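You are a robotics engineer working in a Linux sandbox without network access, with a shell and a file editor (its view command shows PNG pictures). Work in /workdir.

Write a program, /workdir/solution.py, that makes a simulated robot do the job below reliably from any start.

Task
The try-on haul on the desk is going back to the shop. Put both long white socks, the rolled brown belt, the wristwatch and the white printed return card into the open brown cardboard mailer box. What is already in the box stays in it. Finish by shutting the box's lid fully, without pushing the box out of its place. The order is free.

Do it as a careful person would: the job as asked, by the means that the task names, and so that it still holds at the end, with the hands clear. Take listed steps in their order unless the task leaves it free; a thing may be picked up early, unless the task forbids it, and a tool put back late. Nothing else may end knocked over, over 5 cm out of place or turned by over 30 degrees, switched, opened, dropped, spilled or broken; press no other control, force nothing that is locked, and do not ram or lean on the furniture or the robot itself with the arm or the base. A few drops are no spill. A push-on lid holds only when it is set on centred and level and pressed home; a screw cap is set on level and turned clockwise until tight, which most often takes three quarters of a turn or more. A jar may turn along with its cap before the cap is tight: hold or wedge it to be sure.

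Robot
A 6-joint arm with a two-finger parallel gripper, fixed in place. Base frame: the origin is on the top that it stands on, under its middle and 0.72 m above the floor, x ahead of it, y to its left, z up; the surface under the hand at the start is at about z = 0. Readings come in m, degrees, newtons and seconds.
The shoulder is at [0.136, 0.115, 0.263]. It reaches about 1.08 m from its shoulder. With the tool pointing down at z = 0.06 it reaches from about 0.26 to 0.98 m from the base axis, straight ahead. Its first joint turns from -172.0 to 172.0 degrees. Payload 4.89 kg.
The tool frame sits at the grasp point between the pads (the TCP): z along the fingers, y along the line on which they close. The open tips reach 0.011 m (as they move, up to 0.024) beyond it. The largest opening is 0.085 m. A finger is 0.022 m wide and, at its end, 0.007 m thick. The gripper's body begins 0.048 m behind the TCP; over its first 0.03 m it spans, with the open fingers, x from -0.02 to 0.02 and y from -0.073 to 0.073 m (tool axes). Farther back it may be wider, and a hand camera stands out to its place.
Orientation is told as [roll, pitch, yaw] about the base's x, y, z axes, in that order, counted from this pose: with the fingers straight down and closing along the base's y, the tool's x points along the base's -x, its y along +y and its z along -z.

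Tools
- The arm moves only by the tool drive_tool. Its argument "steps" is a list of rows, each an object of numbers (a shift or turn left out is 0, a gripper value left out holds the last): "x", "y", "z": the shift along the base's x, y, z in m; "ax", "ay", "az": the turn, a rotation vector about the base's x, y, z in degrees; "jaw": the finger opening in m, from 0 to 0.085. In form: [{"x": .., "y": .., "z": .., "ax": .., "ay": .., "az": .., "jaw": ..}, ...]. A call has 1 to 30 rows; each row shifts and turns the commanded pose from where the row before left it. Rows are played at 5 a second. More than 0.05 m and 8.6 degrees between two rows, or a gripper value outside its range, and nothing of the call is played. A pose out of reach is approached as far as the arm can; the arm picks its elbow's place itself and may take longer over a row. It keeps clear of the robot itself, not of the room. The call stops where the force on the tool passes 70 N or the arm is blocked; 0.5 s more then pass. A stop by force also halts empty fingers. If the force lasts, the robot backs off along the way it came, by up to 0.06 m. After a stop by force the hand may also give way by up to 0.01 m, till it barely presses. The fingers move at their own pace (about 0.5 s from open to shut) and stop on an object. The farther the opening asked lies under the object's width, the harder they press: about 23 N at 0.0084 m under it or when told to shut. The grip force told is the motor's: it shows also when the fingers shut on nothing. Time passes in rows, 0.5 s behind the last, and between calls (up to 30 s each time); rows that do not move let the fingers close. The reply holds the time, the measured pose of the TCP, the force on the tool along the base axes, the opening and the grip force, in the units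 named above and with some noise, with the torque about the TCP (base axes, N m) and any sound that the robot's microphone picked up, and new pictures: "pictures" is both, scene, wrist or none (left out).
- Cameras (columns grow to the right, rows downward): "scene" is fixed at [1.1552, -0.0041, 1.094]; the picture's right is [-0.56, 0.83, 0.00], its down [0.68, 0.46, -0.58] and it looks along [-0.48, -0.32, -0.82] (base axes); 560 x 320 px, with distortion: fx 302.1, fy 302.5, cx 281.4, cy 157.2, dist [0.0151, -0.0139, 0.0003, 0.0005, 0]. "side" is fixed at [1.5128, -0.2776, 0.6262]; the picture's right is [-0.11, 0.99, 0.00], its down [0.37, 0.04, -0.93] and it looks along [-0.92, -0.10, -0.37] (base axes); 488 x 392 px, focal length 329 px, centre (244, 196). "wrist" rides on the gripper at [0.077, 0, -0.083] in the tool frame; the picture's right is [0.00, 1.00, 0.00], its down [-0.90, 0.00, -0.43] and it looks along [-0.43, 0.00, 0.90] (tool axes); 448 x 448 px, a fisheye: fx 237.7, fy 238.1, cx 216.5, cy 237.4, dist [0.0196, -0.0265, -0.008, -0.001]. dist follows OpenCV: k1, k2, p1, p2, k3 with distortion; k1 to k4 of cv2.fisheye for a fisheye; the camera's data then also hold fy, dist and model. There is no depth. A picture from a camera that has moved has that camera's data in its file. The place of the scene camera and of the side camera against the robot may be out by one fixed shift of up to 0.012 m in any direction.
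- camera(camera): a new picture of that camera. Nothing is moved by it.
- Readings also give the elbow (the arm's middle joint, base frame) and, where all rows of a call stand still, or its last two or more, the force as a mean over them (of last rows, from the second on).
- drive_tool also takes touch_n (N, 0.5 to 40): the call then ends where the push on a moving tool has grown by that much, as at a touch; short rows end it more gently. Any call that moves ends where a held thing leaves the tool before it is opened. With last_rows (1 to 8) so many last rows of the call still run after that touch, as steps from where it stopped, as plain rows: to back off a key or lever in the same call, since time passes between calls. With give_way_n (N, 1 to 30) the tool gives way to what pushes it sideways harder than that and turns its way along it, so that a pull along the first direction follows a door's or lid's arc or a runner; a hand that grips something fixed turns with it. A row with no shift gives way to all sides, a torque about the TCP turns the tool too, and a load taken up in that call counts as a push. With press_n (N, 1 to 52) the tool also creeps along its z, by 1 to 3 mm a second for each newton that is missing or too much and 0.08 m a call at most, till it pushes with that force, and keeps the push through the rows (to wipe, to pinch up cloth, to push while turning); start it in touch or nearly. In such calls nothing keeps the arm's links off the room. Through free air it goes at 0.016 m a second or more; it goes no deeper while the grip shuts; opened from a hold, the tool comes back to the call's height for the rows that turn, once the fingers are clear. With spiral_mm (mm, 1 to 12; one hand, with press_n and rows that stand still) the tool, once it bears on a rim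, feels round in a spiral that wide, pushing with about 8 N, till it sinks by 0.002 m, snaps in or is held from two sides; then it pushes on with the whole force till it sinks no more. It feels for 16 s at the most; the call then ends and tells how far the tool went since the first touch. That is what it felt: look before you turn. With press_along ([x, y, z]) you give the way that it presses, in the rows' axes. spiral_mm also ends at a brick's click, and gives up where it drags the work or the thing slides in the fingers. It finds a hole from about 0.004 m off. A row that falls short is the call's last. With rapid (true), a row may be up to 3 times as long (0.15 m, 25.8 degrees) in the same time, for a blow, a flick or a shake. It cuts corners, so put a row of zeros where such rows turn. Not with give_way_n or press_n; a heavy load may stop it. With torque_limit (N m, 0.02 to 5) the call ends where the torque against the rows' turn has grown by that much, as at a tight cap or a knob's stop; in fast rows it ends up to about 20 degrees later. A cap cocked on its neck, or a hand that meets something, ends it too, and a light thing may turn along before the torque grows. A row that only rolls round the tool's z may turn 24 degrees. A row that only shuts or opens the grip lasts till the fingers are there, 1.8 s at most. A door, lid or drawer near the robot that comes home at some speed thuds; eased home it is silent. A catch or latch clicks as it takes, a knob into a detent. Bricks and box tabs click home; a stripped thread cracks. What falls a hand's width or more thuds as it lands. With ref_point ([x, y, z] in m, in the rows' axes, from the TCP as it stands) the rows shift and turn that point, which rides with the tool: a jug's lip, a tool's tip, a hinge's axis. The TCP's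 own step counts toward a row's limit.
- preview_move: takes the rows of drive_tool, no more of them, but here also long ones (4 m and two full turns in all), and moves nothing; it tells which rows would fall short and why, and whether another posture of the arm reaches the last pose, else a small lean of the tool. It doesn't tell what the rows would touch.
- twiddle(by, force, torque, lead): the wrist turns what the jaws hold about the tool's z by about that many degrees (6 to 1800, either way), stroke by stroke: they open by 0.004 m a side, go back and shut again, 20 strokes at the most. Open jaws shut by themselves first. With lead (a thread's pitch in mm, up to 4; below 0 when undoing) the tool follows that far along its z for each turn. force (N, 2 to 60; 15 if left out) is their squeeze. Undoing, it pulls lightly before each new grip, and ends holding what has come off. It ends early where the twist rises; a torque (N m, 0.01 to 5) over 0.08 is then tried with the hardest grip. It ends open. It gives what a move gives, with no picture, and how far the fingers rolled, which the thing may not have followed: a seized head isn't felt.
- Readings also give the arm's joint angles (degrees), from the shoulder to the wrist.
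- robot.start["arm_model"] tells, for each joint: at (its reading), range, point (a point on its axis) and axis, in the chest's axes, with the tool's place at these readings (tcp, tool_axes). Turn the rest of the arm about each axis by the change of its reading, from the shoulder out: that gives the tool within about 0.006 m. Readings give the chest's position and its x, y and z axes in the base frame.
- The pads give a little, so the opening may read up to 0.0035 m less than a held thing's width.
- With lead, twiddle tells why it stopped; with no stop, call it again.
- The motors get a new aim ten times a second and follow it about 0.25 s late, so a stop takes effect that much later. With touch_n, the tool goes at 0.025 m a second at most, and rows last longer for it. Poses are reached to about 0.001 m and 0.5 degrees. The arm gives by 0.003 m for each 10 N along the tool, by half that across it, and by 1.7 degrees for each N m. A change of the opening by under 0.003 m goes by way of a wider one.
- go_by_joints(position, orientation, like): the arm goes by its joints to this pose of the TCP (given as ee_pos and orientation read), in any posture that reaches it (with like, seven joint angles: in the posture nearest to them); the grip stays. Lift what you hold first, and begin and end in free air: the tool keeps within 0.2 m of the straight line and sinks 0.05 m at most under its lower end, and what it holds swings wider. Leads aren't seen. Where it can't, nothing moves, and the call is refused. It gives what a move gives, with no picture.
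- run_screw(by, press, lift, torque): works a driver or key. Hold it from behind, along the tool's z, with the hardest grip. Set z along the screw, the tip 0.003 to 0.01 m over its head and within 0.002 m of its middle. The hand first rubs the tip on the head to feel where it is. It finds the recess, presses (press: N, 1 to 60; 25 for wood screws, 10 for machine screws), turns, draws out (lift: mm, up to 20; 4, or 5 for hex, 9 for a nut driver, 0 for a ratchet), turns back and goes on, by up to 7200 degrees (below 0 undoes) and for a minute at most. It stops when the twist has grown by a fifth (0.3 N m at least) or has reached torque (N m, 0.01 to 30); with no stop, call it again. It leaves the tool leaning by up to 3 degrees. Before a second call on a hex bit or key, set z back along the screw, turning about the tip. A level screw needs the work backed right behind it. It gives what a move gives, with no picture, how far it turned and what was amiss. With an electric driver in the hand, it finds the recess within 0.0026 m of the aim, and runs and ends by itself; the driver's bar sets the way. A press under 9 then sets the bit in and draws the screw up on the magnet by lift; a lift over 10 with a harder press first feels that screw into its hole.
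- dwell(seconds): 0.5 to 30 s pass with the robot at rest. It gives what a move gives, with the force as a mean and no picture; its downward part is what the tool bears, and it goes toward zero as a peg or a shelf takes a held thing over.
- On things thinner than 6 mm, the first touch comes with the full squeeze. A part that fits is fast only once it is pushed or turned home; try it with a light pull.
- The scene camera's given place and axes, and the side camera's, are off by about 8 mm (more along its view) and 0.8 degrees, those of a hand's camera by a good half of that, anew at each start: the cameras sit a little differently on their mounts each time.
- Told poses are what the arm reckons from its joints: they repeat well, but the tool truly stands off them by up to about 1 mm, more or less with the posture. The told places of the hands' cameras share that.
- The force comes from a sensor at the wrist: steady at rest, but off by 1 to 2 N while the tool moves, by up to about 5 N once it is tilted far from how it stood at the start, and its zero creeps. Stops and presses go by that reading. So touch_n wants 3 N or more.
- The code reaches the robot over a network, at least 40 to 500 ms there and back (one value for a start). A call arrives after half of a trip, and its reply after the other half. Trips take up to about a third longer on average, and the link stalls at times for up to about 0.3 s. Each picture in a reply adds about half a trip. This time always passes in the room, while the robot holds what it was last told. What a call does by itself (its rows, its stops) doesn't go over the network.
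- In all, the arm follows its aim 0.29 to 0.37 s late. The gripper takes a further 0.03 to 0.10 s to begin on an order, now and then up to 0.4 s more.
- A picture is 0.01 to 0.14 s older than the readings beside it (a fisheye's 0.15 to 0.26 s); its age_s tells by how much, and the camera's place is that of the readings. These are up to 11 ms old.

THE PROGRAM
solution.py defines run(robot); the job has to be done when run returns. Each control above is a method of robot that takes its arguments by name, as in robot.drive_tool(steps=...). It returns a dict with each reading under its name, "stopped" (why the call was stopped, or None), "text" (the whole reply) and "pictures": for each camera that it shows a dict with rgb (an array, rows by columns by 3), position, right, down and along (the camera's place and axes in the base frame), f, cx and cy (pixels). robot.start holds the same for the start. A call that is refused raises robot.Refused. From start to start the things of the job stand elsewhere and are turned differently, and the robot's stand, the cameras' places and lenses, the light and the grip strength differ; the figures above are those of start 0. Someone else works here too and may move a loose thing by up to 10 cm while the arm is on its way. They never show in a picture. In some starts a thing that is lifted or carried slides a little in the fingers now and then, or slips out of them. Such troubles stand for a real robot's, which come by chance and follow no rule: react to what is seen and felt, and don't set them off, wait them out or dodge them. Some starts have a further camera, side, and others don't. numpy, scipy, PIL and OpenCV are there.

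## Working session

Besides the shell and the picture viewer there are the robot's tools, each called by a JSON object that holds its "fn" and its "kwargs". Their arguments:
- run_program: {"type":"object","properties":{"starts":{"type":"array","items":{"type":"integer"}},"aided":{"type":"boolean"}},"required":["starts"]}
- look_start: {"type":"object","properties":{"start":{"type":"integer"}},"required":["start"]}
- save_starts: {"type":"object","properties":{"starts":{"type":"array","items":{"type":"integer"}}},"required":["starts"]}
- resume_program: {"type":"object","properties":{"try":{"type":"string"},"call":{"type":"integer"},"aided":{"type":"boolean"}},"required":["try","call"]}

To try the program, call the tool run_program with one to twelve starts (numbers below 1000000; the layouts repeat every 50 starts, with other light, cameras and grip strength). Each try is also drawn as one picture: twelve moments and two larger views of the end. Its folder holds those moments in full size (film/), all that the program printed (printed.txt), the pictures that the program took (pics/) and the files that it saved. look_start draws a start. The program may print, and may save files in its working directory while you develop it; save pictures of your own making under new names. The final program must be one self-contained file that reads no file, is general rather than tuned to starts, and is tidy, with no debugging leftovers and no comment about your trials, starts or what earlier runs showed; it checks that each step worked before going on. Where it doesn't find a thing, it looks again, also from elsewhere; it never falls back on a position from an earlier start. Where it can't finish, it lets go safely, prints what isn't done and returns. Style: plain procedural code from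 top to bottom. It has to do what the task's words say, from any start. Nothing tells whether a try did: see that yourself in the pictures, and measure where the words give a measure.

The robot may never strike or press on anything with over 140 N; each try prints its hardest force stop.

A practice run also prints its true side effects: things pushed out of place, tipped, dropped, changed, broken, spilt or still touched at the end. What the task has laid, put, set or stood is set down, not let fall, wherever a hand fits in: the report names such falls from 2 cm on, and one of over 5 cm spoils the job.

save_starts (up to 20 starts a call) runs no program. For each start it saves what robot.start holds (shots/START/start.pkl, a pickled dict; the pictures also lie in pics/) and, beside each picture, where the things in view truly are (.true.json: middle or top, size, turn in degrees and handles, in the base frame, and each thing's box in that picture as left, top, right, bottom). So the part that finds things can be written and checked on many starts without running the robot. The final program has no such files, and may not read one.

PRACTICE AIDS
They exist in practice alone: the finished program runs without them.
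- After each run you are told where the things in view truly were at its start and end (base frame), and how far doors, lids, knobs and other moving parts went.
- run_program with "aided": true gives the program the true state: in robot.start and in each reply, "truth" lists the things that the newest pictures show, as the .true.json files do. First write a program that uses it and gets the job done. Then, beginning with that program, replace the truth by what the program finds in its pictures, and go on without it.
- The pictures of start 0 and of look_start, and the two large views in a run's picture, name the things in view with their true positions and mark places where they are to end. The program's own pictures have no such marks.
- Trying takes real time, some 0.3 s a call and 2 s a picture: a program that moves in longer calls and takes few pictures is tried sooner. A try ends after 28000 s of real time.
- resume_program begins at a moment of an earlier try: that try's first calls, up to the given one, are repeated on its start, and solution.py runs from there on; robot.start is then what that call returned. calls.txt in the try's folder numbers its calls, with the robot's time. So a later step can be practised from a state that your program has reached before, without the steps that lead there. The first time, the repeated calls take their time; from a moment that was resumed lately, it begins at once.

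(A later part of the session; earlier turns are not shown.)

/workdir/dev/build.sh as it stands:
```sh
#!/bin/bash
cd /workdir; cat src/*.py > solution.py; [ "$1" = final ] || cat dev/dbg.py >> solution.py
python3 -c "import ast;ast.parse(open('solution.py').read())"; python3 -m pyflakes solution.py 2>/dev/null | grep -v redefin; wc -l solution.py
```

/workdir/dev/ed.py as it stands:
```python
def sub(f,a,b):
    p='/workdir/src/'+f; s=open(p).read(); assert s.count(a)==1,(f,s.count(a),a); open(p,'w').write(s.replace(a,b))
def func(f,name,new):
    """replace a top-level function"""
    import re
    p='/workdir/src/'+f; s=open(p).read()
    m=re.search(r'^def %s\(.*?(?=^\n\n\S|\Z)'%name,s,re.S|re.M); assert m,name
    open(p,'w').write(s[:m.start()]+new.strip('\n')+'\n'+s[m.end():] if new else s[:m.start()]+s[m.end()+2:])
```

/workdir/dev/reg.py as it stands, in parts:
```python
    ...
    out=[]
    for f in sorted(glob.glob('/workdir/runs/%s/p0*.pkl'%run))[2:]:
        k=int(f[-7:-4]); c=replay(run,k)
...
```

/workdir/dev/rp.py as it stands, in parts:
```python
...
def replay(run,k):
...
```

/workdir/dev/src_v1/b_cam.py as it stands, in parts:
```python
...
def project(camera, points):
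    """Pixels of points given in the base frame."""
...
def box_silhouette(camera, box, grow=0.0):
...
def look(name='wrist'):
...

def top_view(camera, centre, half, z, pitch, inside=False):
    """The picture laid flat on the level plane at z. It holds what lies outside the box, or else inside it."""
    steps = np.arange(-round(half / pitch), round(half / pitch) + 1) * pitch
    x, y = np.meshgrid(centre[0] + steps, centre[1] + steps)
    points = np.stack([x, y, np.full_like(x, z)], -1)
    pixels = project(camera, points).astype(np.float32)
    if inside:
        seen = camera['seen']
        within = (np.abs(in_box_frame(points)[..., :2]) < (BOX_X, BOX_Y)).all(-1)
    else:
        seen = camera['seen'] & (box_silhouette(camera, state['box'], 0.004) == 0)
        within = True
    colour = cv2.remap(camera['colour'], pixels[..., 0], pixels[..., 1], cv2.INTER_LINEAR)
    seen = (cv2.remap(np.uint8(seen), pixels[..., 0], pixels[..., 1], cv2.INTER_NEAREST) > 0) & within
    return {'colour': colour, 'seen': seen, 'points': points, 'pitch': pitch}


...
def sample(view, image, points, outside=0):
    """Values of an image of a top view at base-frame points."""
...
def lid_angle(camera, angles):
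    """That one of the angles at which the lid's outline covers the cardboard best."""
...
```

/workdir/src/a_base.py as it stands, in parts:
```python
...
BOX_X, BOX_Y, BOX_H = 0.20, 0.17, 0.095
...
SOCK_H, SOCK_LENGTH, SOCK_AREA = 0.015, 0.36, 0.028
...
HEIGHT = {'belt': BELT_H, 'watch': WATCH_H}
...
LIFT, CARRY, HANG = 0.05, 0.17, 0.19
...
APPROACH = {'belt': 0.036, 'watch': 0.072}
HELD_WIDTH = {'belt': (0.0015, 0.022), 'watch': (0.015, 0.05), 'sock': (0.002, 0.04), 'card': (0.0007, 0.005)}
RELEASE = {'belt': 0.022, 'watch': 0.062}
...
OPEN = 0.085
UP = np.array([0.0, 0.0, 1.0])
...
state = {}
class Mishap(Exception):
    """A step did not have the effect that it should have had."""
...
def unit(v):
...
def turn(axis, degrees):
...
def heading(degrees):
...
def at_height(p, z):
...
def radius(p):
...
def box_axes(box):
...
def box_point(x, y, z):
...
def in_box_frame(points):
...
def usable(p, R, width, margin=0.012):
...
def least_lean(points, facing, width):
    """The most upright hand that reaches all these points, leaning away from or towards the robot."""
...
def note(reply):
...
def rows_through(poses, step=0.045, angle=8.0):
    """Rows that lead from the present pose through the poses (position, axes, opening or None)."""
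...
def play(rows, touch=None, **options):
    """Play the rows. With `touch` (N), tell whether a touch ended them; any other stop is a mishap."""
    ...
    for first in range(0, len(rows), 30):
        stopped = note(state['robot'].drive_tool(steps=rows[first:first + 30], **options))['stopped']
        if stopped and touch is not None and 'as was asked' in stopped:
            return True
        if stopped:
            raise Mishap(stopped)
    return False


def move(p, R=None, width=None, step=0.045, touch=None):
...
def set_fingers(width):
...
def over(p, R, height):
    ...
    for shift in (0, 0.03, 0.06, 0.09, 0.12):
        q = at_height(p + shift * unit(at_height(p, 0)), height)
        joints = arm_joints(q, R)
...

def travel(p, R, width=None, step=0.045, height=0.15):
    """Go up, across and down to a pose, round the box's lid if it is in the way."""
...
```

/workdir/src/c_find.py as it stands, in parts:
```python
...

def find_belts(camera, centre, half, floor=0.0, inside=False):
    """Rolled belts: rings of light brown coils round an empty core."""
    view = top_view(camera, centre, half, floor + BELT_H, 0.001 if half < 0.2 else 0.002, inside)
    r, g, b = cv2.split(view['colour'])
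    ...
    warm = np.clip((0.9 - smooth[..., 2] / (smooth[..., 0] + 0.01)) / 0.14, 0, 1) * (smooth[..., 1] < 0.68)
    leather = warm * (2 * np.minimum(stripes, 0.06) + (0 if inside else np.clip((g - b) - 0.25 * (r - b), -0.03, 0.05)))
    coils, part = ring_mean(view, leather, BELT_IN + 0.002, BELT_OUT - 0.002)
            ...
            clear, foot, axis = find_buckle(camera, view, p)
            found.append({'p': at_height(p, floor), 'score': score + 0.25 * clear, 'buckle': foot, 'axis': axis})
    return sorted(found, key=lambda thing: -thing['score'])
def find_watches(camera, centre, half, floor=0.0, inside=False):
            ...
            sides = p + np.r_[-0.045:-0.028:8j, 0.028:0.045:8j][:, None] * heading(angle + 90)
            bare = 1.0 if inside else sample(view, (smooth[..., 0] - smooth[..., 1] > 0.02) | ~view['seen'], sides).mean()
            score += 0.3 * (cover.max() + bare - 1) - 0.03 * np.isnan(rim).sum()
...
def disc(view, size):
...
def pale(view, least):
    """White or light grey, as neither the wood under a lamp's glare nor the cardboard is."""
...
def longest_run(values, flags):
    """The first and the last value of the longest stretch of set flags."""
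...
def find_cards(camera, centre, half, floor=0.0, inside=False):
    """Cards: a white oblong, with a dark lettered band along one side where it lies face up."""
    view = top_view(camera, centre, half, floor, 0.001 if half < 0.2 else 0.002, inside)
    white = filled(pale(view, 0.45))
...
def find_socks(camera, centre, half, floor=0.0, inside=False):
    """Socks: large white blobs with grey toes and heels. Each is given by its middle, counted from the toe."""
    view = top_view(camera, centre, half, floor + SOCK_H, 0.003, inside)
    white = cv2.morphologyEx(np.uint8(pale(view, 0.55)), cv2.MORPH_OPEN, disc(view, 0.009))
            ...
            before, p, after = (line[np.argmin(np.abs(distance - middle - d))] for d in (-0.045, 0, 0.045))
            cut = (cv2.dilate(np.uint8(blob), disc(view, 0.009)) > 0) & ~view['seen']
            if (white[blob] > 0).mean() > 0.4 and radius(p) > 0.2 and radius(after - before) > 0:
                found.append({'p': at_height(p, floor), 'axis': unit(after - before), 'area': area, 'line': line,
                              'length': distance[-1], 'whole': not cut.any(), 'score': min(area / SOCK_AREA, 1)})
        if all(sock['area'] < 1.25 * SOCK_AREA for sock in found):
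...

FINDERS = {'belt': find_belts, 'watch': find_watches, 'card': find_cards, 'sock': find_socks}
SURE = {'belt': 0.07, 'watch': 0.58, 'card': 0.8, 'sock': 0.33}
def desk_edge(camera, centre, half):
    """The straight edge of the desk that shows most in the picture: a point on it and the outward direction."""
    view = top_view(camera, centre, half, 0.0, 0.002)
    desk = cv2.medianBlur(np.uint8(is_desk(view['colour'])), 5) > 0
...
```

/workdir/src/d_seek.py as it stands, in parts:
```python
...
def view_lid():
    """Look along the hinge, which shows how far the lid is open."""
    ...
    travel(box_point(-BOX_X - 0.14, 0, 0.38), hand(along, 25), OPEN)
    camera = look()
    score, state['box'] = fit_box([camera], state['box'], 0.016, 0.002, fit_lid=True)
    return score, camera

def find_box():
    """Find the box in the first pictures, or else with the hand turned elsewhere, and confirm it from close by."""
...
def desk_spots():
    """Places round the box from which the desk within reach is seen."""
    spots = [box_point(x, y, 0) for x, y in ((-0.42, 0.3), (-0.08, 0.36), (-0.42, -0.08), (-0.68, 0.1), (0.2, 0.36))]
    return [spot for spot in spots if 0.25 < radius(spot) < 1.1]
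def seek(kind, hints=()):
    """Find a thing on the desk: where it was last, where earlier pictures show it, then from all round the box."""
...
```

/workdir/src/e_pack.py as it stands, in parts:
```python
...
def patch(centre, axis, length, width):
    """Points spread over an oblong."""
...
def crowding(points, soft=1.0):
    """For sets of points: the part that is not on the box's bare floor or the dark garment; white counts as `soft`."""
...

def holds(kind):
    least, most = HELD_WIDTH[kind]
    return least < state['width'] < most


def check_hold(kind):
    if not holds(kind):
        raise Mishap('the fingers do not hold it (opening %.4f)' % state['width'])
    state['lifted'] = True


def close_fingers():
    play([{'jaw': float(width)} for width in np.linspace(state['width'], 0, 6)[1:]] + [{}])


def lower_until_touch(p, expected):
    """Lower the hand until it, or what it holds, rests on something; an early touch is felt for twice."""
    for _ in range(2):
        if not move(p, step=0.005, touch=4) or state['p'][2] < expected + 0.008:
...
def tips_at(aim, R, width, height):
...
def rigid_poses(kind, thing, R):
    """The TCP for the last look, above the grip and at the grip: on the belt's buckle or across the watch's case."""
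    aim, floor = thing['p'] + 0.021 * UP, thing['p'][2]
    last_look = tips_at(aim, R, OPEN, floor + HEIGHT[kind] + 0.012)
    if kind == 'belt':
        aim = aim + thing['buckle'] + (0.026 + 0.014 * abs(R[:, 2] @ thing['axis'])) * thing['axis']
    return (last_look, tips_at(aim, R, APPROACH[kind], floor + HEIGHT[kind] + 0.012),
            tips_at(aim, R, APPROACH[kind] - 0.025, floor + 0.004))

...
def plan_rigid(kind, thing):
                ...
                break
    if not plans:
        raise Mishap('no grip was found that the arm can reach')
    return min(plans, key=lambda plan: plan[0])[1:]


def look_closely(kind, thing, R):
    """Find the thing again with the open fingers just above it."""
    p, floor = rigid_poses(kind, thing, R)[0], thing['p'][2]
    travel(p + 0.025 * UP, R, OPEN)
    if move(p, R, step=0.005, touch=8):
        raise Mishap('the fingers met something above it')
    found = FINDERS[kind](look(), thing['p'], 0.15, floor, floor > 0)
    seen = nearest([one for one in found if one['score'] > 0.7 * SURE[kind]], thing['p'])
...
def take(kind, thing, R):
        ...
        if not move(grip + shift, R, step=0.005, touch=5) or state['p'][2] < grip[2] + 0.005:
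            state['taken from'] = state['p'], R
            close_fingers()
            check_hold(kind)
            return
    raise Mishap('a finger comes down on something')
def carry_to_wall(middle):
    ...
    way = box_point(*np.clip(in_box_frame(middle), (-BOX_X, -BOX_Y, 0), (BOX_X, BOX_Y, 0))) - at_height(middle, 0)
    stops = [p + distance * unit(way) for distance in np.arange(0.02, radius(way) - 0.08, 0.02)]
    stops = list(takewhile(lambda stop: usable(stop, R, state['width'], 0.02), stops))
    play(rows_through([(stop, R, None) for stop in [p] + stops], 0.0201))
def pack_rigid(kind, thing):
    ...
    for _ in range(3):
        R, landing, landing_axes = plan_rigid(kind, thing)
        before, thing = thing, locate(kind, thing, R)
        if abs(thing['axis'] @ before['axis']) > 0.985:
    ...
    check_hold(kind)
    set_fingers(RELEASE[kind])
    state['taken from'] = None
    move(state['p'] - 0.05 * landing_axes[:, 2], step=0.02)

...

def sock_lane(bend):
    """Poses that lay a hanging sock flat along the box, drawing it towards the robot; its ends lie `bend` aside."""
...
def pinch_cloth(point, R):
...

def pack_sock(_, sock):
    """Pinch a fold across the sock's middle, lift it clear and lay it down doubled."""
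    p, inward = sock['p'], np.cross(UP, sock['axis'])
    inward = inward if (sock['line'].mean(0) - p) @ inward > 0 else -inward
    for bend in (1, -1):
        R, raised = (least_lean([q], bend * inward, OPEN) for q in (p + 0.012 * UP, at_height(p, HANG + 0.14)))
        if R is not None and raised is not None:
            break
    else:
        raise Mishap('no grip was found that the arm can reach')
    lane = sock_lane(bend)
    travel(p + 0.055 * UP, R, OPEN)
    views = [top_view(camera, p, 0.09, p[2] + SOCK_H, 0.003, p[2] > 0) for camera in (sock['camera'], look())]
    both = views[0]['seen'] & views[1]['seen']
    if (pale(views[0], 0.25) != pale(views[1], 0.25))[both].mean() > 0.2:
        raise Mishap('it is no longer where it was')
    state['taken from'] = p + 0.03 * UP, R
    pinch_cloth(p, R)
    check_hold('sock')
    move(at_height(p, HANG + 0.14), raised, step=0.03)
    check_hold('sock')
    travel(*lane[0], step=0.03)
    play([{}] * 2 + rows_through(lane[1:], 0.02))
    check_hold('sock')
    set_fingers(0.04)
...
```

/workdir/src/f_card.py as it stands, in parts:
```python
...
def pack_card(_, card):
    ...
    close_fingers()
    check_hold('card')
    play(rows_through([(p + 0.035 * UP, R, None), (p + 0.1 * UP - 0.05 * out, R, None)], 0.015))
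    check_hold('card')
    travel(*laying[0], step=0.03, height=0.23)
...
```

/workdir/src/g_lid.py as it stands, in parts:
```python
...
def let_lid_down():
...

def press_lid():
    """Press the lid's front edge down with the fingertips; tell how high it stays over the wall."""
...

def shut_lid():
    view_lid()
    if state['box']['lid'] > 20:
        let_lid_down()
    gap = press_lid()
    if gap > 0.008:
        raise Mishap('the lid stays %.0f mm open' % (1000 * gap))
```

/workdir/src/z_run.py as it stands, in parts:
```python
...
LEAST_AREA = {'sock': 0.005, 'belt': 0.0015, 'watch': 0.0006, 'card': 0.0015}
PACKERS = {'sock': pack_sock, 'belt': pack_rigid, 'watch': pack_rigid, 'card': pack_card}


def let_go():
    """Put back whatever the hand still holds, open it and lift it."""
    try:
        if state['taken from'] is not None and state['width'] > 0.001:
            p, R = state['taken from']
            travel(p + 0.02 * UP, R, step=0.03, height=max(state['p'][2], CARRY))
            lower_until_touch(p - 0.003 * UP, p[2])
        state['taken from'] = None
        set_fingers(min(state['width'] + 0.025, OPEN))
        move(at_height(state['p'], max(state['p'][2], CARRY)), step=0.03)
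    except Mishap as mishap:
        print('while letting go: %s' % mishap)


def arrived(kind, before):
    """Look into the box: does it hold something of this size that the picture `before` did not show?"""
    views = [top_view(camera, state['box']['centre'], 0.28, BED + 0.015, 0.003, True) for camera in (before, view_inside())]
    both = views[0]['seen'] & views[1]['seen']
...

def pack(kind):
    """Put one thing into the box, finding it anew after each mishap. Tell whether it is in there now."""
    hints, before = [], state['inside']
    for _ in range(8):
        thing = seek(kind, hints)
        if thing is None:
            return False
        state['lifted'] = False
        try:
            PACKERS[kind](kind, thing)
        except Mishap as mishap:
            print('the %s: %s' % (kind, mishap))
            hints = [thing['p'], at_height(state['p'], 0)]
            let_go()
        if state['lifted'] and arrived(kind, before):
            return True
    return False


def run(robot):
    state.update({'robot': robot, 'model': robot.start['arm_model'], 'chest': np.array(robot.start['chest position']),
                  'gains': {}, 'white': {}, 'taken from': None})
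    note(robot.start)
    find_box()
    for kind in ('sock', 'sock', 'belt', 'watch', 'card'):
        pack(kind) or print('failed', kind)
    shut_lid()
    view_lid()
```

```bash
cd /workdir/dev && python3 - <<'E'
from ed import *
# ---- rigid
sub('e_pack.py','''            state['taken from'] = state['p'], R
            close_fingers()
            check_hold(kind)
            return''','''            close_fingers()
            check_hold(kind)
            state['way back'] = [(state['p'] + LIFT * UP, R, None), (state['p'], R, None), (state['p'], R, RELEASE[kind])]
            return''')
sub('e_pack.py',"radius(way) - 0.08, 0.02)]","radius(way) - 0.09, 0.02)]")
sub('e_pack.py',"usable(stop, R, state['width'], 0.02), stops))","usable(stop, R, state['width'], 0.03), stops))")
sub('e_pack.py','''    if not plans:
        raise Mishap('no grip was found that the arm can reach')
    return min(plans, key=lambda plan: plan[0])[1:]
''','''    return min(plans, key=lambda plan: plan[0])[1:] if plans else None


def draw_clear(kind, thing):
    """Press the fingertips on a thing that lies where it cannot be gripped, and slide it towards the open desk."""
    width, top = (0.056 if kind == 'belt' else 0.0), thing['p'] + HEIGHT[kind] * UP
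    way = 0.07 * unit(box_point(-0.22, 0.37, 0) - thing['p'])
    for angle in range(0, 360, 30):
        R = least_lean([top + 0.02 * UP, top + 0.05 * UP, top + 0.02 * UP + way], heading(angle), width)
        if R is not None:
            p = tips_at(top, R, width, top[2])
            travel(p + 0.03 * UP, R, width)
            if move(p - 0.01 * UP, R, step=0.004, touch=3):
                play([{}] * 2 + rows_through([(state['p'] + way, R, None)], 0.01), press_n=6, press_along=[0, 0, -1])
            return
''')
sub('e_pack.py','''        R, landing, landing_axes = plan_rigid(kind, thing)
''','''        plan = plan_rigid(kind, thing)
        if plan is None:
            draw_clear(kind, thing)
            raise Mishap('it lay where the hand cannot grip it')
        R, landing, landing_axes = plan
''')
sub('e_pack.py','''    set_fingers(RELEASE[kind])
    state['taken from'] = None
''','''    state['way back'] = None
    set_fingers(RELEASE[kind])
''')
sub('e_pack.py','''def holds(kind):
    least, most = HELD_WIDTH[kind]
    return least < state['width'] < most


def check_hold(kind):
    if not holds(kind):
''','''def check_hold(kind):
    least, most = HELD_WIDTH[kind]
    if not least < state['width'] < most:
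''')
# ---- socks
func('e_pack.py','sock_lane','''
def sock_lane(bend, hang):
    """Poses that lay a hanging sock flat along the box, drawing it towards the robot; its ends lie `bend` aside."""
    along, front = box_axes(state['box'])[:, :2].T
    lanes = np.arange(-0.105, 0.11, 0.015)
    cost = crowding(np.array([patch(box_point(-0.03, y, 0), along, 0.2, 0.08) for y in lanes])) + 1.2 * lanes
    fold = 0.7 * (hang - HANG)
    way = (fold, hang + 0.14), (fold, hang + 0.03), (0, HANG + 0.02), (0.09, 0.1), (0.17, 0.055)
    for lane in lanes[np.argsort(cost)] + 0.02 * bend:
        for x in np.arange(0.1, 0.0, -0.02):
            points = [box_point(x - back, lane, z) for back, z in way]
            axes = list(takewhile(lambda R: R is not None, (least_lean([p], -front, 0.04) for p in points)))
            if len(axes) == len(points):
                return [(p, R, None) for p, R in zip(points, axes)]
    raise Mishap('no place was found for it in the box')


def sock_grip(sock):
    """Where and how to pinch: at the middle and along the sock if that can be reached, else as near to it as can be."""
    across = np.cross(UP, sock['axis'])
    across = across if (sock['line'].mean(0) - sock['p']) @ across >= 0 else -across
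    others = sorted(sock['line'][4:-4:3], key=lambda p: radius(p - sock['p']))
    for p in [sock['p']] + [at_height(p, sock['p'][2]) for p in others]:
        for angle in (0, 180, 45, 225, -45, 135, 90, 270):
            R = least_lean([p + (0.03 if p[2] > 0 else 0.012) * UP], turn(UP, angle) @ across, OPEN)
            if R is not None:
                return p, R, np.cos(np.radians(angle))
    raise Mishap('no grip was found that the arm can reach')


def raised(p, height, facing):
    """A pose at this height over p, leaning or further from the base if need be."""
    for shift in np.arange(0, 0.25, 0.04):
        q = at_height(p + shift * unit(at_height(p, 0)), height)
        R = least_lean([q], facing, 0.01)
        if R is not None:
            return q, R, None
    raise Mishap('it cannot be lifted there')
''')
func('e_pack.py','pack_sock','''
def pack_sock(_, sock):
    """Pinch a fold across the sock's middle, lift it clear and lay it down doubled."""
    p, R, bend = sock_grip(sock)
    hang = HANG if sock['length'] > 0.3 and radius(p - sock['p']) < 0.01 else SOCK_LENGTH
    lift = [raised(p, height, -R[:, 0]) for height in (HANG, hang + 0.14)]
    lane = sock_lane(bend, hang)
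    travel(p + 0.055 * UP, R, OPEN)
    views = [top_view(camera, p, 0.09, p[2] + SOCK_H, 0.003) for camera in (sock['camera'], look())]
    both = views[0]['seen'] & views[1]['seen']
    if p[2] == 0 and (pale(views[0], 0.25) != pale(views[1], 0.25))[both].sum() > 0.2 * both.sum():
        raise Mishap('it is no longer where it was')
    pinch_cloth(p, R)
    check_hold('sock')
    state['way back'] = [lift[0], (state['p'] + 0.02 * UP, R, None)]
    play(rows_through(lift, 0.03))
    check_hold('sock')
    travel(*lane[0], step=0.03)
    play([{}] * 2 + rows_through(lane[1:], 0.02))
    check_hold('sock')
    state['way back'] = None
    set_fingers(0.04)
    move(state['p'] + 0.12 * UP, step=0.03)
''')
sub('c_find.py','''FINDERS = {''','''def draped_sock(camera):
    """The place where a sock hangs over one of the box's walls, if one does."""
    view = top_view(camera, state['box']['centre'], 0.25, BOX_H + 0.005, 0.002, inside=None)
    white = pale(view, 0.25)
    for x, y, reach in ((-BOX_X, 0, BOX_Y), (BOX_X, 0, BOX_Y), (0, BOX_Y, BOX_X)):
        middle = box_point(x, y, BOX_H)
        out = unit(middle - box_point(0, 0, BOX_H))
        along, steps = np.cross(UP, out), np.arange(-reach, reach, 0.002)
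        points = middle + steps[:, None, None] * along + np.linspace(-0.01, 0.01, 11)[:, None] * out
        first, last = longest_run(steps, sample(view, white, points, False).mean(1) > 0.8)
        if last - first > 0.014:
            p = middle + (first + last) / 2 * along
            return {'p': p, 'axis': along, 'line': p[None], 'length': 0.0, 'camera': camera}
    return None


FINDERS = {''')
func('b_cam.py','top_view','''
def top_view(camera, centre, half, z, pitch, inside=False):
    """The picture laid flat on the level plane at z. It holds what lies outside the box, inside it or (None) both."""
    steps = np.arange(-round(half / pitch), round(half / pitch) + 1) * pitch
    x, y = np.meshgrid(centre[0] + steps, centre[1] + steps)
    points = np.stack([x, y, np.full_like(x, z)], -1)
    pixels = project(camera, points).astype(np.float32)
    seen = camera['seen'] & (box_silhouette(camera, state['box'], 0.004) == 0) if inside is False else camera['seen']
    seen = cv2.remap(np.uint8(seen), pixels[..., 0], pixels[..., 1], cv2.INTER_NEAREST) > 0
    if inside:
        seen &= (np.abs(in_box_frame(points)[..., :2]) < (BOX_X, BOX_Y)).all(-1)
    colour = cv2.remap(camera['colour'], pixels[..., 0], pixels[..., 1], cv2.INTER_LINEAR)
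    return {'colour': colour, 'seen': seen, 'points': points, 'pitch': pitch}
''')
# finders work on the desk only
import re
s=open('/workdir/src/c_find.py').read()
s=s.replace(', floor=0.0, inside=False)',')').replace('floor + ','').replace(", 0.002, inside)",", 0.002)").replace("else 0.002, inside)","else 0.002)").replace("0.003, inside)","0.003)")
s=s.replace('at_height(p, floor)','at_height(p, 0)').replace('half, floor, 0.001','half, 0.0, 0.001').replace("(0 if inside else np.clip((g - b) - 0.25 * (r - b), -0.03, 0.05))","np.clip((g - b) - 0.25 * (r - b), -0.03, 0.05)").replace("1.0 if inside else ","")
s=s.replace("""            cut = (cv2.dilate(np.uint8(blob), disc(view, 0.009)) > 0) & ~view['seen']
""","").replace(" 'whole': not cut.any(),","")
open('/workdir/src/c_find.py','w').write(s)
sub('e_pack.py','''    p, floor = rigid_poses(kind, thing, R)[0], thing['p'][2]
''','''    p = rigid_poses(kind, thing, R)[0]
''')
sub('e_pack.py',"0.15, floor, floor > 0)","0.15)")
sub('e_pack.py',"""    aim, floor = thing['p'] + 0.021 * UP, thing['p'][2]
    last_look = tips_at(aim, R, OPEN, floor + HEIGHT[kind] + 0.012)""","""    aim, clear = thing['p'] + 0.021 * UP, HEIGHT[kind] + 0.012
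    last_look = tips_at(aim, R, OPEN, clear)""")
sub('e_pack.py',"""    return (last_look, tips_at(aim, R, APPROACH[kind], floor + HEIGHT[kind] + 0.012),
            tips_at(aim, R, APPROACH[kind] - 0.025, floor + 0.004))""","""    return last_look, tips_at(aim, R, APPROACH[kind], clear), tips_at(aim, R, APPROACH[kind] - 0.025, 0.004)""")
# ---- card
sub('f_card.py','''    close_fingers()
    check_hold('card')
''','''    close_fingers()
    if state['width'] < HELD_WIDTH['card'][0]:
        play(rows_through([(p, R, 0.04), (p + 0.07 * out, R, None)], 0.015))
        raise Mishap('the fingers missed it')
    state['way back'] = [(p + 0.06 * UP, R, None), (p, R, None), (p, R, 0.04), (p + 0.07 * out, R, None)]
    check_hold('card')
''')
sub('f_card.py','''    check_hold('card')
    play(rows_through(laying[2:-1]''','''    check_hold('card')
    state['way back'] = None
    play(rows_through(laying[2:-1]''')
# ---- lid
sub('d_seek.py','''    camera = look()
    score, state['box']''','''    camera = look()
    state['box']['lid'] = lid_angle(camera, np.arange(0.0, 135, 3))
    score, state['box']''')
func('g_lid.py','press_lid','''
def press_lid(force):
    """Press the lid's front edge down with the fingertips; tell how high it then stands over the wall."""
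    state['box']['lid'] = 0.0
    along = box_axes(state['box'])[:, 0]
    spot = box_point(-0.06, BOX_Y - 0.03, BOX_H)
    R = least_lean([spot + 0.05 * UP, spot + 0.15 * UP], along, 0.0)
    if R is None:
        raise Mishap('its front edge is out of reach')
    p = tips_at(spot, R, 0.0, BOX_H)
    travel(p + 0.08 * UP, R, 0.0, height=0.26)
    move(p - 0.01 * UP, R, step=0.004, touch=force)
    gap = state['p'][2] - p[2]
    move(p + 0.12 * UP, R)
    return gap
''')
func('g_lid.py','shut_lid','''
def shut_lid():
    """Let the lid down, see that it is down and feel that it is home."""
    for force in (6, 6, 12, 18):
        try:
            view_lid()
            if state['box']['lid'] > 25:
                let_lid_down()
            elif press_lid(force) < 0.007:
                return True
        except Mishap as mishap:
            print('the lid: %s' % mishap)
    return False
''')
func('z_run.py','let_go','''
def let_go():
    """Put back whatever the hand still holds, open it and lift it."""
    way_back, state['way back'] = state['way back'], None
    try:
        if way_back and state['width'] > HELD_WIDTH['card'][0]:
            travel(*way_back[0], step=0.03, height=max(state['p'][2], CARRY))
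            play(rows_through(way_back[1:], 0.01))
        set_fingers(min(state['width'] + 0.025, OPEN))
        move(at_height(state['p'], max(state['p'][2], CARRY)), step=0.03)
    except Mishap as mishap:
        print('while letting go: %s' % mishap)
''')
func('z_run.py','pack','''
def pack(kind):
    """Put one thing into the box, finding it anew after each mishap. Tell where it is in the end."""
    hints, before, draped = [], state['inside'], None
    state['lifted'] = False
    for _ in range(8):
        thing = draped or seek(kind, hints)
        if thing is None:
            return 'nowhere to be seen'
        hints = [thing['p']]
        try:
            PACKERS[kind](kind, thing)
        except Mishap as mishap:
            print('the %s: %s' % (kind, mishap))
            hints.insert(0, state['p'])
            let_go()
        if state['lifted']:
            inside = arrived(kind, before)
            draped = draped_sock(state['inside']) if kind == 'sock' else None
            if inside and not draped:
                return 'in the box'
    return 'still outside'
''')
func('z_run.py','run','''
def run(robot):
    state.update({'robot': robot, 'model': robot.start['arm_model'], 'chest': np.array(robot.start['chest position']),
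                  'gains': {}, 'white': {}, 'way back': None})
    note(robot.start)
    left = [(kind, 'still outside') for kind in ('sock', 'sock', 'belt', 'watch', 'card')]
    shut = False
    try:
        find_box()
        for _ in range(2):
            for entry in list(left):
                place = pack(entry[0])
                left.remove(entry)
                if place != 'in the box':
                    left.append((entry[0], place))
        if all(place != 'still outside' for _, place in left):
            shut = shut_lid()
    except (Mishap, robot.Refused) as mishap:
        print('stopped: %s' % mishap)
        let_go()
    for kind, place in left:
        print('not done: the %s is %s' % (kind, place))
    print('the lid is shut' if shut else 'not done: the lid is not shut')
''')
sub('a_base.py','''        stopped = note(state['robot'].drive_tool(steps=rows[first:first + 30], **options))['stopped']
''','''        try:
            stopped = note(state['robot'].drive_tool(steps=rows[first:first + 30], **options))['stopped']
        except state['robot'].Refused as refusal:
            raise Mishap(str(refusal))
''')
sub('z_run.py',"except (Mishap, robot.Refused) as","except Mishap as")
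sub('d_seek.py','''((-0.42, 0.3), (-0.08, 0.36), (-0.42, -0.08), (-0.68, 0.1), (0.2, 0.36))]''','''((-0.42, 0.3), (-0.08, 0.36), (-0.42, -0.08), (-0.66, 0.08), (0.16, 0.36),
                                                  (-0.52, 0.46), (-0.26, 0.4))]''')
E
grep -n "inside\|floor" ../src/c_find.py; cat > t.py <<'E'
from rp import *
import time
for run in ('015_start4','015_start7','015_start3'):
    state.clear()
    ci=replay(run,4); state['inside']=ci; print(run,draped_sock(ci))
    for k in (7,10): print(draped_sock(replay(run,k)) is None,end=' ')
    for k in (5,8):
        c=replay(run,k)
        for s in find_socks(c,at_height(state['p'],0),0.4)[:1]:
            t=time.time(); p,R,b=sock_grip(s)
            for hang in (HANG,SOCK_LENGTH):
                lift=[raised(p,h,-R[:,0]) for h in (HANG,hang+0.14)]; lane=sock_lane(b,hang)
                print(in_box_frame(p),round(s['length'],2),b,[(round(radius(q-p),2),round(np.degrees(np.arccos(-A[2,2])))) for q,A,_ in lift],in_box_frame(lane[0][0]),[round(np.degrees(np.arccos(-A[2,2]))) for q,A,_ in lane],round(time.time()-t,1))
    for k in range(0,2):
        c=replay(run,3); print(lid_angle(c,np.arange(0.,135,3)),end=' ')
    import glob; n=len(glob.glob('/workdir/runs/%s/p0*.pkl'%run)); c=replay(run,n); print(lid_angle(c,np.arange(0.,135,3)))
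E
python3 t.py
```

```text
210:    view = top_view(camera, state['box']['centre'], 0.25, BOX_H + 0.005, 0.002, inside=None)
015_start4 {'p': array([1.055, 0.341, 0.095]), 'axis': array([-0.707,  0.707,  0.   ]), 'line': array([[1.055, 0.341, 0.095]]), 'length': 0.0, 'camera': {'position': array([0.751, 0.237, 0.343]), 'right': array([-0.307,  0.952, -0.001]), 'down': array([0.858, 0.277, 0.432]), 'along': array([ 0.412,  0.132, -0.902]), 'f': 237.7, 'cx': 216.5, 'cy': 237.4, 'fy': 238.1, 'dist': array([ 0.02 , -0.026, -0.008, -0.001]), 'model': 'fisheye', 'age_s': 0.194, 'rgb': array([[[0, 0, 0],
        [0, 0, 0],
        [0, 0, 0],
        ...,
        [0, 1, 0],
        [0, 0, 0],
        [0, 0, 0]],

       [[0, 0, 0],
        [0, 0, 0],
        [0, 0, 0],
        ...,
        [0, 0, 0],
        [0, 0, 1],
        [3, 1, 3]],

       [[2, 0, 1],
        [0, 0, 0],
        [1, 0, 0],
        ...,
        [0, 1, 0],
        [0, 1, 0],
        [2, 0, 1]],

       ...,

       [[3, 1, 2],
        [0, 0, 0],
        [0, 0, 0],
        ...,
        [0, 0, 1],
        [0, 0, 0],
        [2, 3, 1]],

       [[0, 0, 0],
        [0, 0, 0],
        [1, 0, 0],
        ...,
        [1, 1, 1],
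        [0, 0, 0],
        [0, 0, 0]],

       [[3, 2, 3],
        [1, 2, 1],
        [0, 0, 0],
        ...,
        [1, 3, 1],
        [0, 2, 0],
        [0, 2, 0]]], shape=(448, 448, 3), dtype=uint8), 'colour': array([[[0.   , 0.   , 0.   ],
        [0.   , 0.   , 0.   ],
        [0.   , 0.   , 0.   ],
        ...,
        [0.   , 0.004, 0.   ],
        [0.   , 0.   , 0.   ],
        [0.   , 0.   , 0.   ]],

       [[0.   , 0.   , 0.   ],
        [0.   , 0.   , 0.   ],
        [0.   , 0.   , 0.   ],
        ...,
        [0.   , 0.   , 0.   ],
        [0.   , 0.   , 0.004],
        [0.011, 0.004, 0.012]],

       [[0.007, 0.   , 0.004],
        [0.   , 0.   , 0.   ],
        [0.004, 0.   , 0.   ],
        ...,
        [0.   , 0.004, 0.   ],
        [0.   , 0.004, 0.   ],
        [0.007, 0.   , 0.004]],

       ...,

       [[0.011, 0.004, 0.008],
        [0.   , 0.   , 0.   ],
        [0.   , 0.   , 0.   ],
        ...,
        [0.   , 0.   , 0.004],
        [0.   , 0.   , 0.   ],
        [0.007, 0.012, 0.004]],

       [[0.   , 0.   , 0.   ],
        [0.   , 0.   , 0.   ],
        [0.004, 0.   , 0.   ],
        ...,
        [0.004, 0.004, 0.004],
        [0.   , 0.   , 0.   ],
        [0.   , 0.   , 0.   ]],

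       [[0.011, 0.008, 0.012],
        [0.004, 0.008, 0.004],
        [0.   , 0.   , 0.   ],
        ...,
        [0.004, 0.012, 0.004],
        [0.   , 0.008, 0.   ],
        [0.   , 0.008, 0.   ]]], shape=(448, 448, 3), dtype=float32), 'seen': array([[False, False, False, ..., False, False, False],
       [False, False, False, ..., False, False, False],
       [False, False, False, ..., False, False, False],
       ...,
       [False, False, False, ..., False, False, False],
       [False, False, False, ..., False, False, False],
       [False, False, False, ..., False, False, False]], shape=(448, 448))}}
False True [-0.388  0.101  0.   ] 0.48 1.0 [(np.float64(0.0), 0), (np.float64(0.0), 0)] [ 0.1   -0.085  0.33 ] [24, 16, 16, 0, 0] 0.1
[-0.388  0.101  0.   ] 0.48 1.0 [(np.float64(0.0), 0), (np.float64(0.0), 0)] [-0.019 -0.085  0.5  ] [24, 8, 16, 0, 0] 0.1
[-0.549  0.136  0.   ] 0.35 1.0 [(np.float64(0.0), 16), (np.float64(0.04), 16)] [ 0.1   -0.085  0.33 ] [24, 16, 16, 0, 0] 0.1
[-0.549  0.136  0.   ] 0.35 1.0 [(np.float64(0.0), 16), (np.float64(0.04), 16)] [-0.019 -0.085  0.5  ] [24, 8, 16, 0, 0] 0.2
114.0 114.0 3.0
015_start7 {'p': array([0.497, 0.985, 0.095]), 'axis': array([-1.,  0.,  0.]), 'line': array([[0.497, 0.985, 0.095]]), 'length': 0.0, 'camera': {'position': array([0.361, 0.697, 0.343]), 'right': array([-0.886,  0.464, -0.003]), 'down': array([0.417, 0.8  , 0.431]), 'along': array([ 0.202,  0.38 , -0.902]), 'f': 237.7, 'cx': 216.5, 'cy': 237.4, 'fy': 238.1, 'dist': array([ 0.02 , -0.026, -0.008, -0.001]), 'model': 'fisheye', 'age_s': 0.176, 'rgb': array([[[4, 0, 1],
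        [0, 0, 0],
        [3, 4, 6],
        ...,
        [0, 0, 0],
        [1, 3, 1],
        [0, 1, 0]],

       [[1, 0, 1],
        [0, 0, 2],
        [1, 0, 1],
        ...,
        [0, 0, 1],
        [2, 0, 1],
        [0, 0, 0]],

       [[0, 0, 0],
        [0, 0, 0],
        [0, 0, 0],
        ...,
        [0, 0, 0],
        [1, 1, 1],
        [0, 0, 0]],

       ...,

       [[3, 4, 5],
        [1, 0, 0],
        [0, 0, 0],
        ...,
        [0, 0, 0],
        [0, 0, 0],
        [0, 0, 0]],

       [[0, 1, 3],
        [1, 0, 0],
        [1, 0, 0],
        ...,
        [2, 1, 2],
        [0, 0, 0],
        [0, 0, 0]],

       [[2, 1, 4],
        [2, 1, 0],
        [0, 0, 0],
        ...,
        [0, 0, 0],
        [0, 0, 0],
        [1, 2, 3]]], shape=(448, 448, 3), dtype=uint8), 'colour': array([[[0.019, 0.   , 0.005],
        [0.   , 0.   , 0.   ],
        [0.014, 0.019, 0.029],
        ...,
        [0.   , 0.   , 0.   ],
        [0.005, 0.014, 0.005],
        [0.   , 0.005, 0.   ]],

       [[0.005, 0.   , 0.005],
        [0.   , 0.   , 0.01 ],
        [0.005, 0.   , 0.005],
        ...,
        [0.   , 0.   , 0.005],
        [0.01 , 0.   , 0.005],
        [0.   , 0.   , 0.   ]],

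       [[0.   , 0.   , 0.   ],
        [0.   , 0.   , 0.   ],
        [0.   , 0.   , 0.   ],
        ...,
        [0.   , 0.   , 0.   ],
        [0.005, 0.005, 0.005],
        [0.   , 0.   , 0.   ]],

       ...,

       [[0.014, 0.019, 0.024],
        [0.005, 0.   , 0.   ],
        [0.   , 0.   , 0.   ],
        ...,
        [0.   , 0.   , 0.   ],
        [0.   , 0.   , 0.   ],
        [0.   , 0.   , 0.   ]],

       [[0.   , 0.005, 0.014],
        [0.005, 0.   , 0.   ],
        [0.005, 0.   , 0.   ],
        ...,
        [0.01 , 0.005, 0.01 ],
        [0.   , 0.   , 0.   ],
        [0.   , 0.   , 0.   ]],

       [[0.01 , 0.005, 0.019],
        [0.01 , 0.005, 0.   ],
        [0.   , 0.   , 0.   ],
        ...,
        [0.   , 0.   , 0.   ],
        [0.   , 0.   , 0.   ],
        [0.005, 0.009, 0.014]]], shape=(448, 448, 3), dtype=float32), 'seen': array([[False, False, False, ..., False, False, False],
       [False, False, False, ..., False, False, False],
       [False, False, False, ..., False, False, False],
       ...,
       [False, False, False, ..., False, False, False],
       [False, False, False, ..., False, False, False],
       [False, False, False, ..., False, False, False]], shape=(448, 448))}}
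False False [-0.549  0.134  0.   ] 0.35 1.0 [(np.float64(0.0), 8), (np.float64(0.0), 24)] [ 0.1   -0.085  0.33 ] [32, 24, 24, 0, 0] 0.1
[-0.549  0.134  0.   ] 0.35 1.0 [(np.float64(0.0), 8), (np.float64(0.0), 24)] [-0.019 -0.085  0.5  ] [24, 16, 24, 0, 0] 0.2
[-0.549  0.135  0.   ] 0.35 1.0 [(np.float64(0.0), 8), (np.float64(0.0), 24)] [ 0.1   -0.085  0.33 ] [32, 24, 24, 0, 0] 0.1
[-0.549  0.135  0.   ] 0.35 1.0 [(np.float64(0.0), 8), (np.float64(0.0), 24)] [-0.019 -0.085  0.5  ] [24, 16, 24, 0, 0] 0.2
114.0 114.0 0.0
015_start3 {'p': array([1.109, 0.417, 0.095]), 'axis': array([-0.676,  0.737,  0.   ]), 'line': array([[1.109, 0.417, 0.095]]), 'length': 0.0, 'camera': {'position': array([0.757, 0.275, 0.32 ]), 'right': array([-0.34 ,  0.94 ,  0.002]), 'down': array([0.747, 0.269, 0.608]), 'along': array([ 0.571,  0.208, -0.794]), 'f': 237.7, 'cx': 216.5, 'cy': 237.4, 'fy': 238.1, 'dist': array([ 0.02 , -0.026, -0.008, -0.001]), 'model': 'fisheye', 'age_s': 0.205, 'rgb': array([[[1, 1, 1],
        [1, 1, 1],
        [2, 1, 1],
        ...,
        [1, 1, 2],
        [0, 0, 1],
        [1, 2, 2]],

       [[0, 0, 0],
        [0, 0, 0],
        [0, 0, 0],
        ...,
        [1, 2, 1],
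        [1, 1, 2],
        [0, 0, 0]],

       [[0, 1, 0],
        [0, 0, 0],
        [0, 0, 0],
        ...,
        [0, 0, 0],
        [2, 1, 2],
        [0, 0, 1]],

       ...,

       [[0, 0, 0],
        [0, 0, 0],
        [0, 0, 0],
        ...,
        [2, 1, 0],
        [1, 0, 0],
        [0, 0, 0]],

       [[0, 1, 1],
        [0, 0, 0],
        [0, 0, 0],
        ...,
        [0, 0, 0],
        [0, 0, 0],
        [0, 0, 0]],

       [[3, 4, 4],
        [0, 1, 2],
        [0, 0, 1],
        ...,
        [2, 3, 2],
        [1, 3, 1],
        [1, 2, 0]]], shape=(448, 448, 3), dtype=uint8), 'colour': array([[[0.004, 0.004, 0.004],
        [0.004, 0.004, 0.004],
        [0.008, 0.004, 0.004],
        ...,
        [0.004, 0.004, 0.008],
        [0.   , 0.   , 0.004],
        [0.004, 0.008, 0.008]],

       [[0.   , 0.   , 0.   ],
        [0.   , 0.   , 0.   ],
        [0.   , 0.   , 0.   ],
        ...,
        [0.004, 0.008, 0.004],
        [0.004, 0.004, 0.008],
        [0.   , 0.   , 0.   ]],

       [[0.   , 0.004, 0.   ],
        [0.   , 0.   , 0.   ],
        [0.   , 0.   , 0.   ],
        ...,
        [0.   , 0.   , 0.   ],
        [0.008, 0.004, 0.008],
        [0.   , 0.   , 0.004]],

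       ...,

       [[0.   , 0.   , 0.   ],
        [0.   , 0.   , 0.   ],
        [0.   , 0.   , 0.   ],
        ...,
        [0.008, 0.004, 0.   ],
        [0.004, 0.   , 0.   ],
        [0.   , 0.   , 0.   ]],

       [[0.   , 0.004, 0.004],
        [0.   , 0.   , 0.   ],
        [0.   , 0.   , 0.   ],
        ...,
        [0.   , 0.   , 0.   ],
        [0.   , 0.   , 0.   ],
        [0.   , 0.   , 0.   ]],

       [[0.012, 0.016, 0.017],
        [0.   , 0.004, 0.008],
        [0.   , 0.   , 0.004],
        ...,
        [0.008, 0.012, 0.008],
        [0.004, 0.012, 0.004],
        [0.004, 0.008, 0.   ]]], shape=(448, 448, 3), dtype=float32), 'seen': array([[False, False, False, ..., False, False, False],
       [False, False, False, ..., False, False, False],
       [False, False, False, ..., False, False, False],
       ...,
       [False, False, False, ..., False, False, False],
       [False, False, False, ..., False, False, False],
       [False, False, False, ..., False, False, False]], shape=(448, 448))}}
False False [-0.389  0.094  0.   ] 0.49 1.0 [(np.float64(0.0), 0), (np.float64(0.0), 0)] [ 0.1   -0.085  0.33 ] [48, 40, 40, 16, 0] 0.1
[-0.389  0.094  0.   ] 0.49 1.0 [(np.float64(0.0), 0), (np.float64(0.0), 0)] [-0.019 -0.085  0.5  ] [40, 24, 40, 16, 0] 0.3
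[-0.546  0.139  0.   ] 0.36 1.0 [(np.float64(0.0), 0), (np.float64(0.0), 16)] [ 0.1   -0.085  0.33 ] [48, 40, 40, 16, 0] 0.1
[-0.546  0.139  0.   ] 0.36 1.0 [(np.float64(0.0), 0), (np.float64(0.0), 16)] [-0.019 -0.085  0.5  ] [40, 24, 40, 16, 0] 0.3
114.0 114.0 0.0
```

```bash
cd /workdir/dev && python3 - <<'E'
from ed import *
sub('c_find.py','''def draped_sock(camera):
    """The place where a sock hangs over one of the box's walls, if one does."""
    view = top_view(camera, state['box']['centre'], 0.25, BOX_H + 0.005, 0.002, inside=None)
    white = pale(view, 0.25)
''','''def draped_sock(before, camera):
    """The place where a sock hangs over one of the box's walls, which the picture `before` shows bare."""
    old, view = (top_view(one, state['box']['centre'], 0.25, BOX_H + 0.005, 0.002, None) for one in (before, camera))
    white = pale(view, 0.25) & old['seen'] & (cv2.dilate(np.uint8(pale(old, 0.25)), disc(view, 0.002)) == 0)
''')
sub('z_run.py','''    for _ in range(8):
        thing = draped''','''    for attempt in range(8):
        thing = draped''')
sub('z_run.py',"draped_sock(state['inside']) if kind == 'sock' else None","draped_sock(before, state['inside']) if kind == 'sock' and attempt < 5 else None")
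E
cat > inject.py <<'E'


# ---- dev: forced drops
_play = play
_done = set()
_rng = np.random.default_rng()
def play(rows, touch=None, **options):
    f = _sys._getframe(1)
    if f.f_code.co_name == 'travel' and f.f_back.f_code.co_name.startswith('pack_') and state['way back'] is not None:
        kind = f.f_back.f_locals.get('kind') or f.f_back.f_code.co_name[5:]
        key = (kind, id(f.f_back.f_back.f_locals['before']))
        if key not in _done and kind in DROP:
            _done.add(key)
            pos = state['p'] + np.cumsum([[r['x'], r['y'], r['z']] for r in rows], 0)
            q = in_box_frame(pos); out = np.maximum(np.abs(q[:, 0]) - BOX_X, np.abs(q[:, 1]) - BOX_Y)
            want = _rng.uniform(*DROP[kind])
            n = int(np.argmax(out < want)) if (out < want).any() else len(rows) - 1
            n = max(n, 3)
            _play(rows[:n])
            _play([{'jaw': min(state['width'] + 0.025, OPEN)}, {}])
            raise Mishap('dropped at %s' % in_box_frame(state['p']).round(2))
    return _play(rows, touch, **options)
DROP = {'sock': (-0.02, 0.12), 'belt': (-0.03, 0.1), 'watch': (-0.01, 0.08), 'card': (0.0, 0.25)}
E
cd ..; dev/build.sh; cat dev/inject.py >> solution.py
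```

```text
1417 solution.py
```

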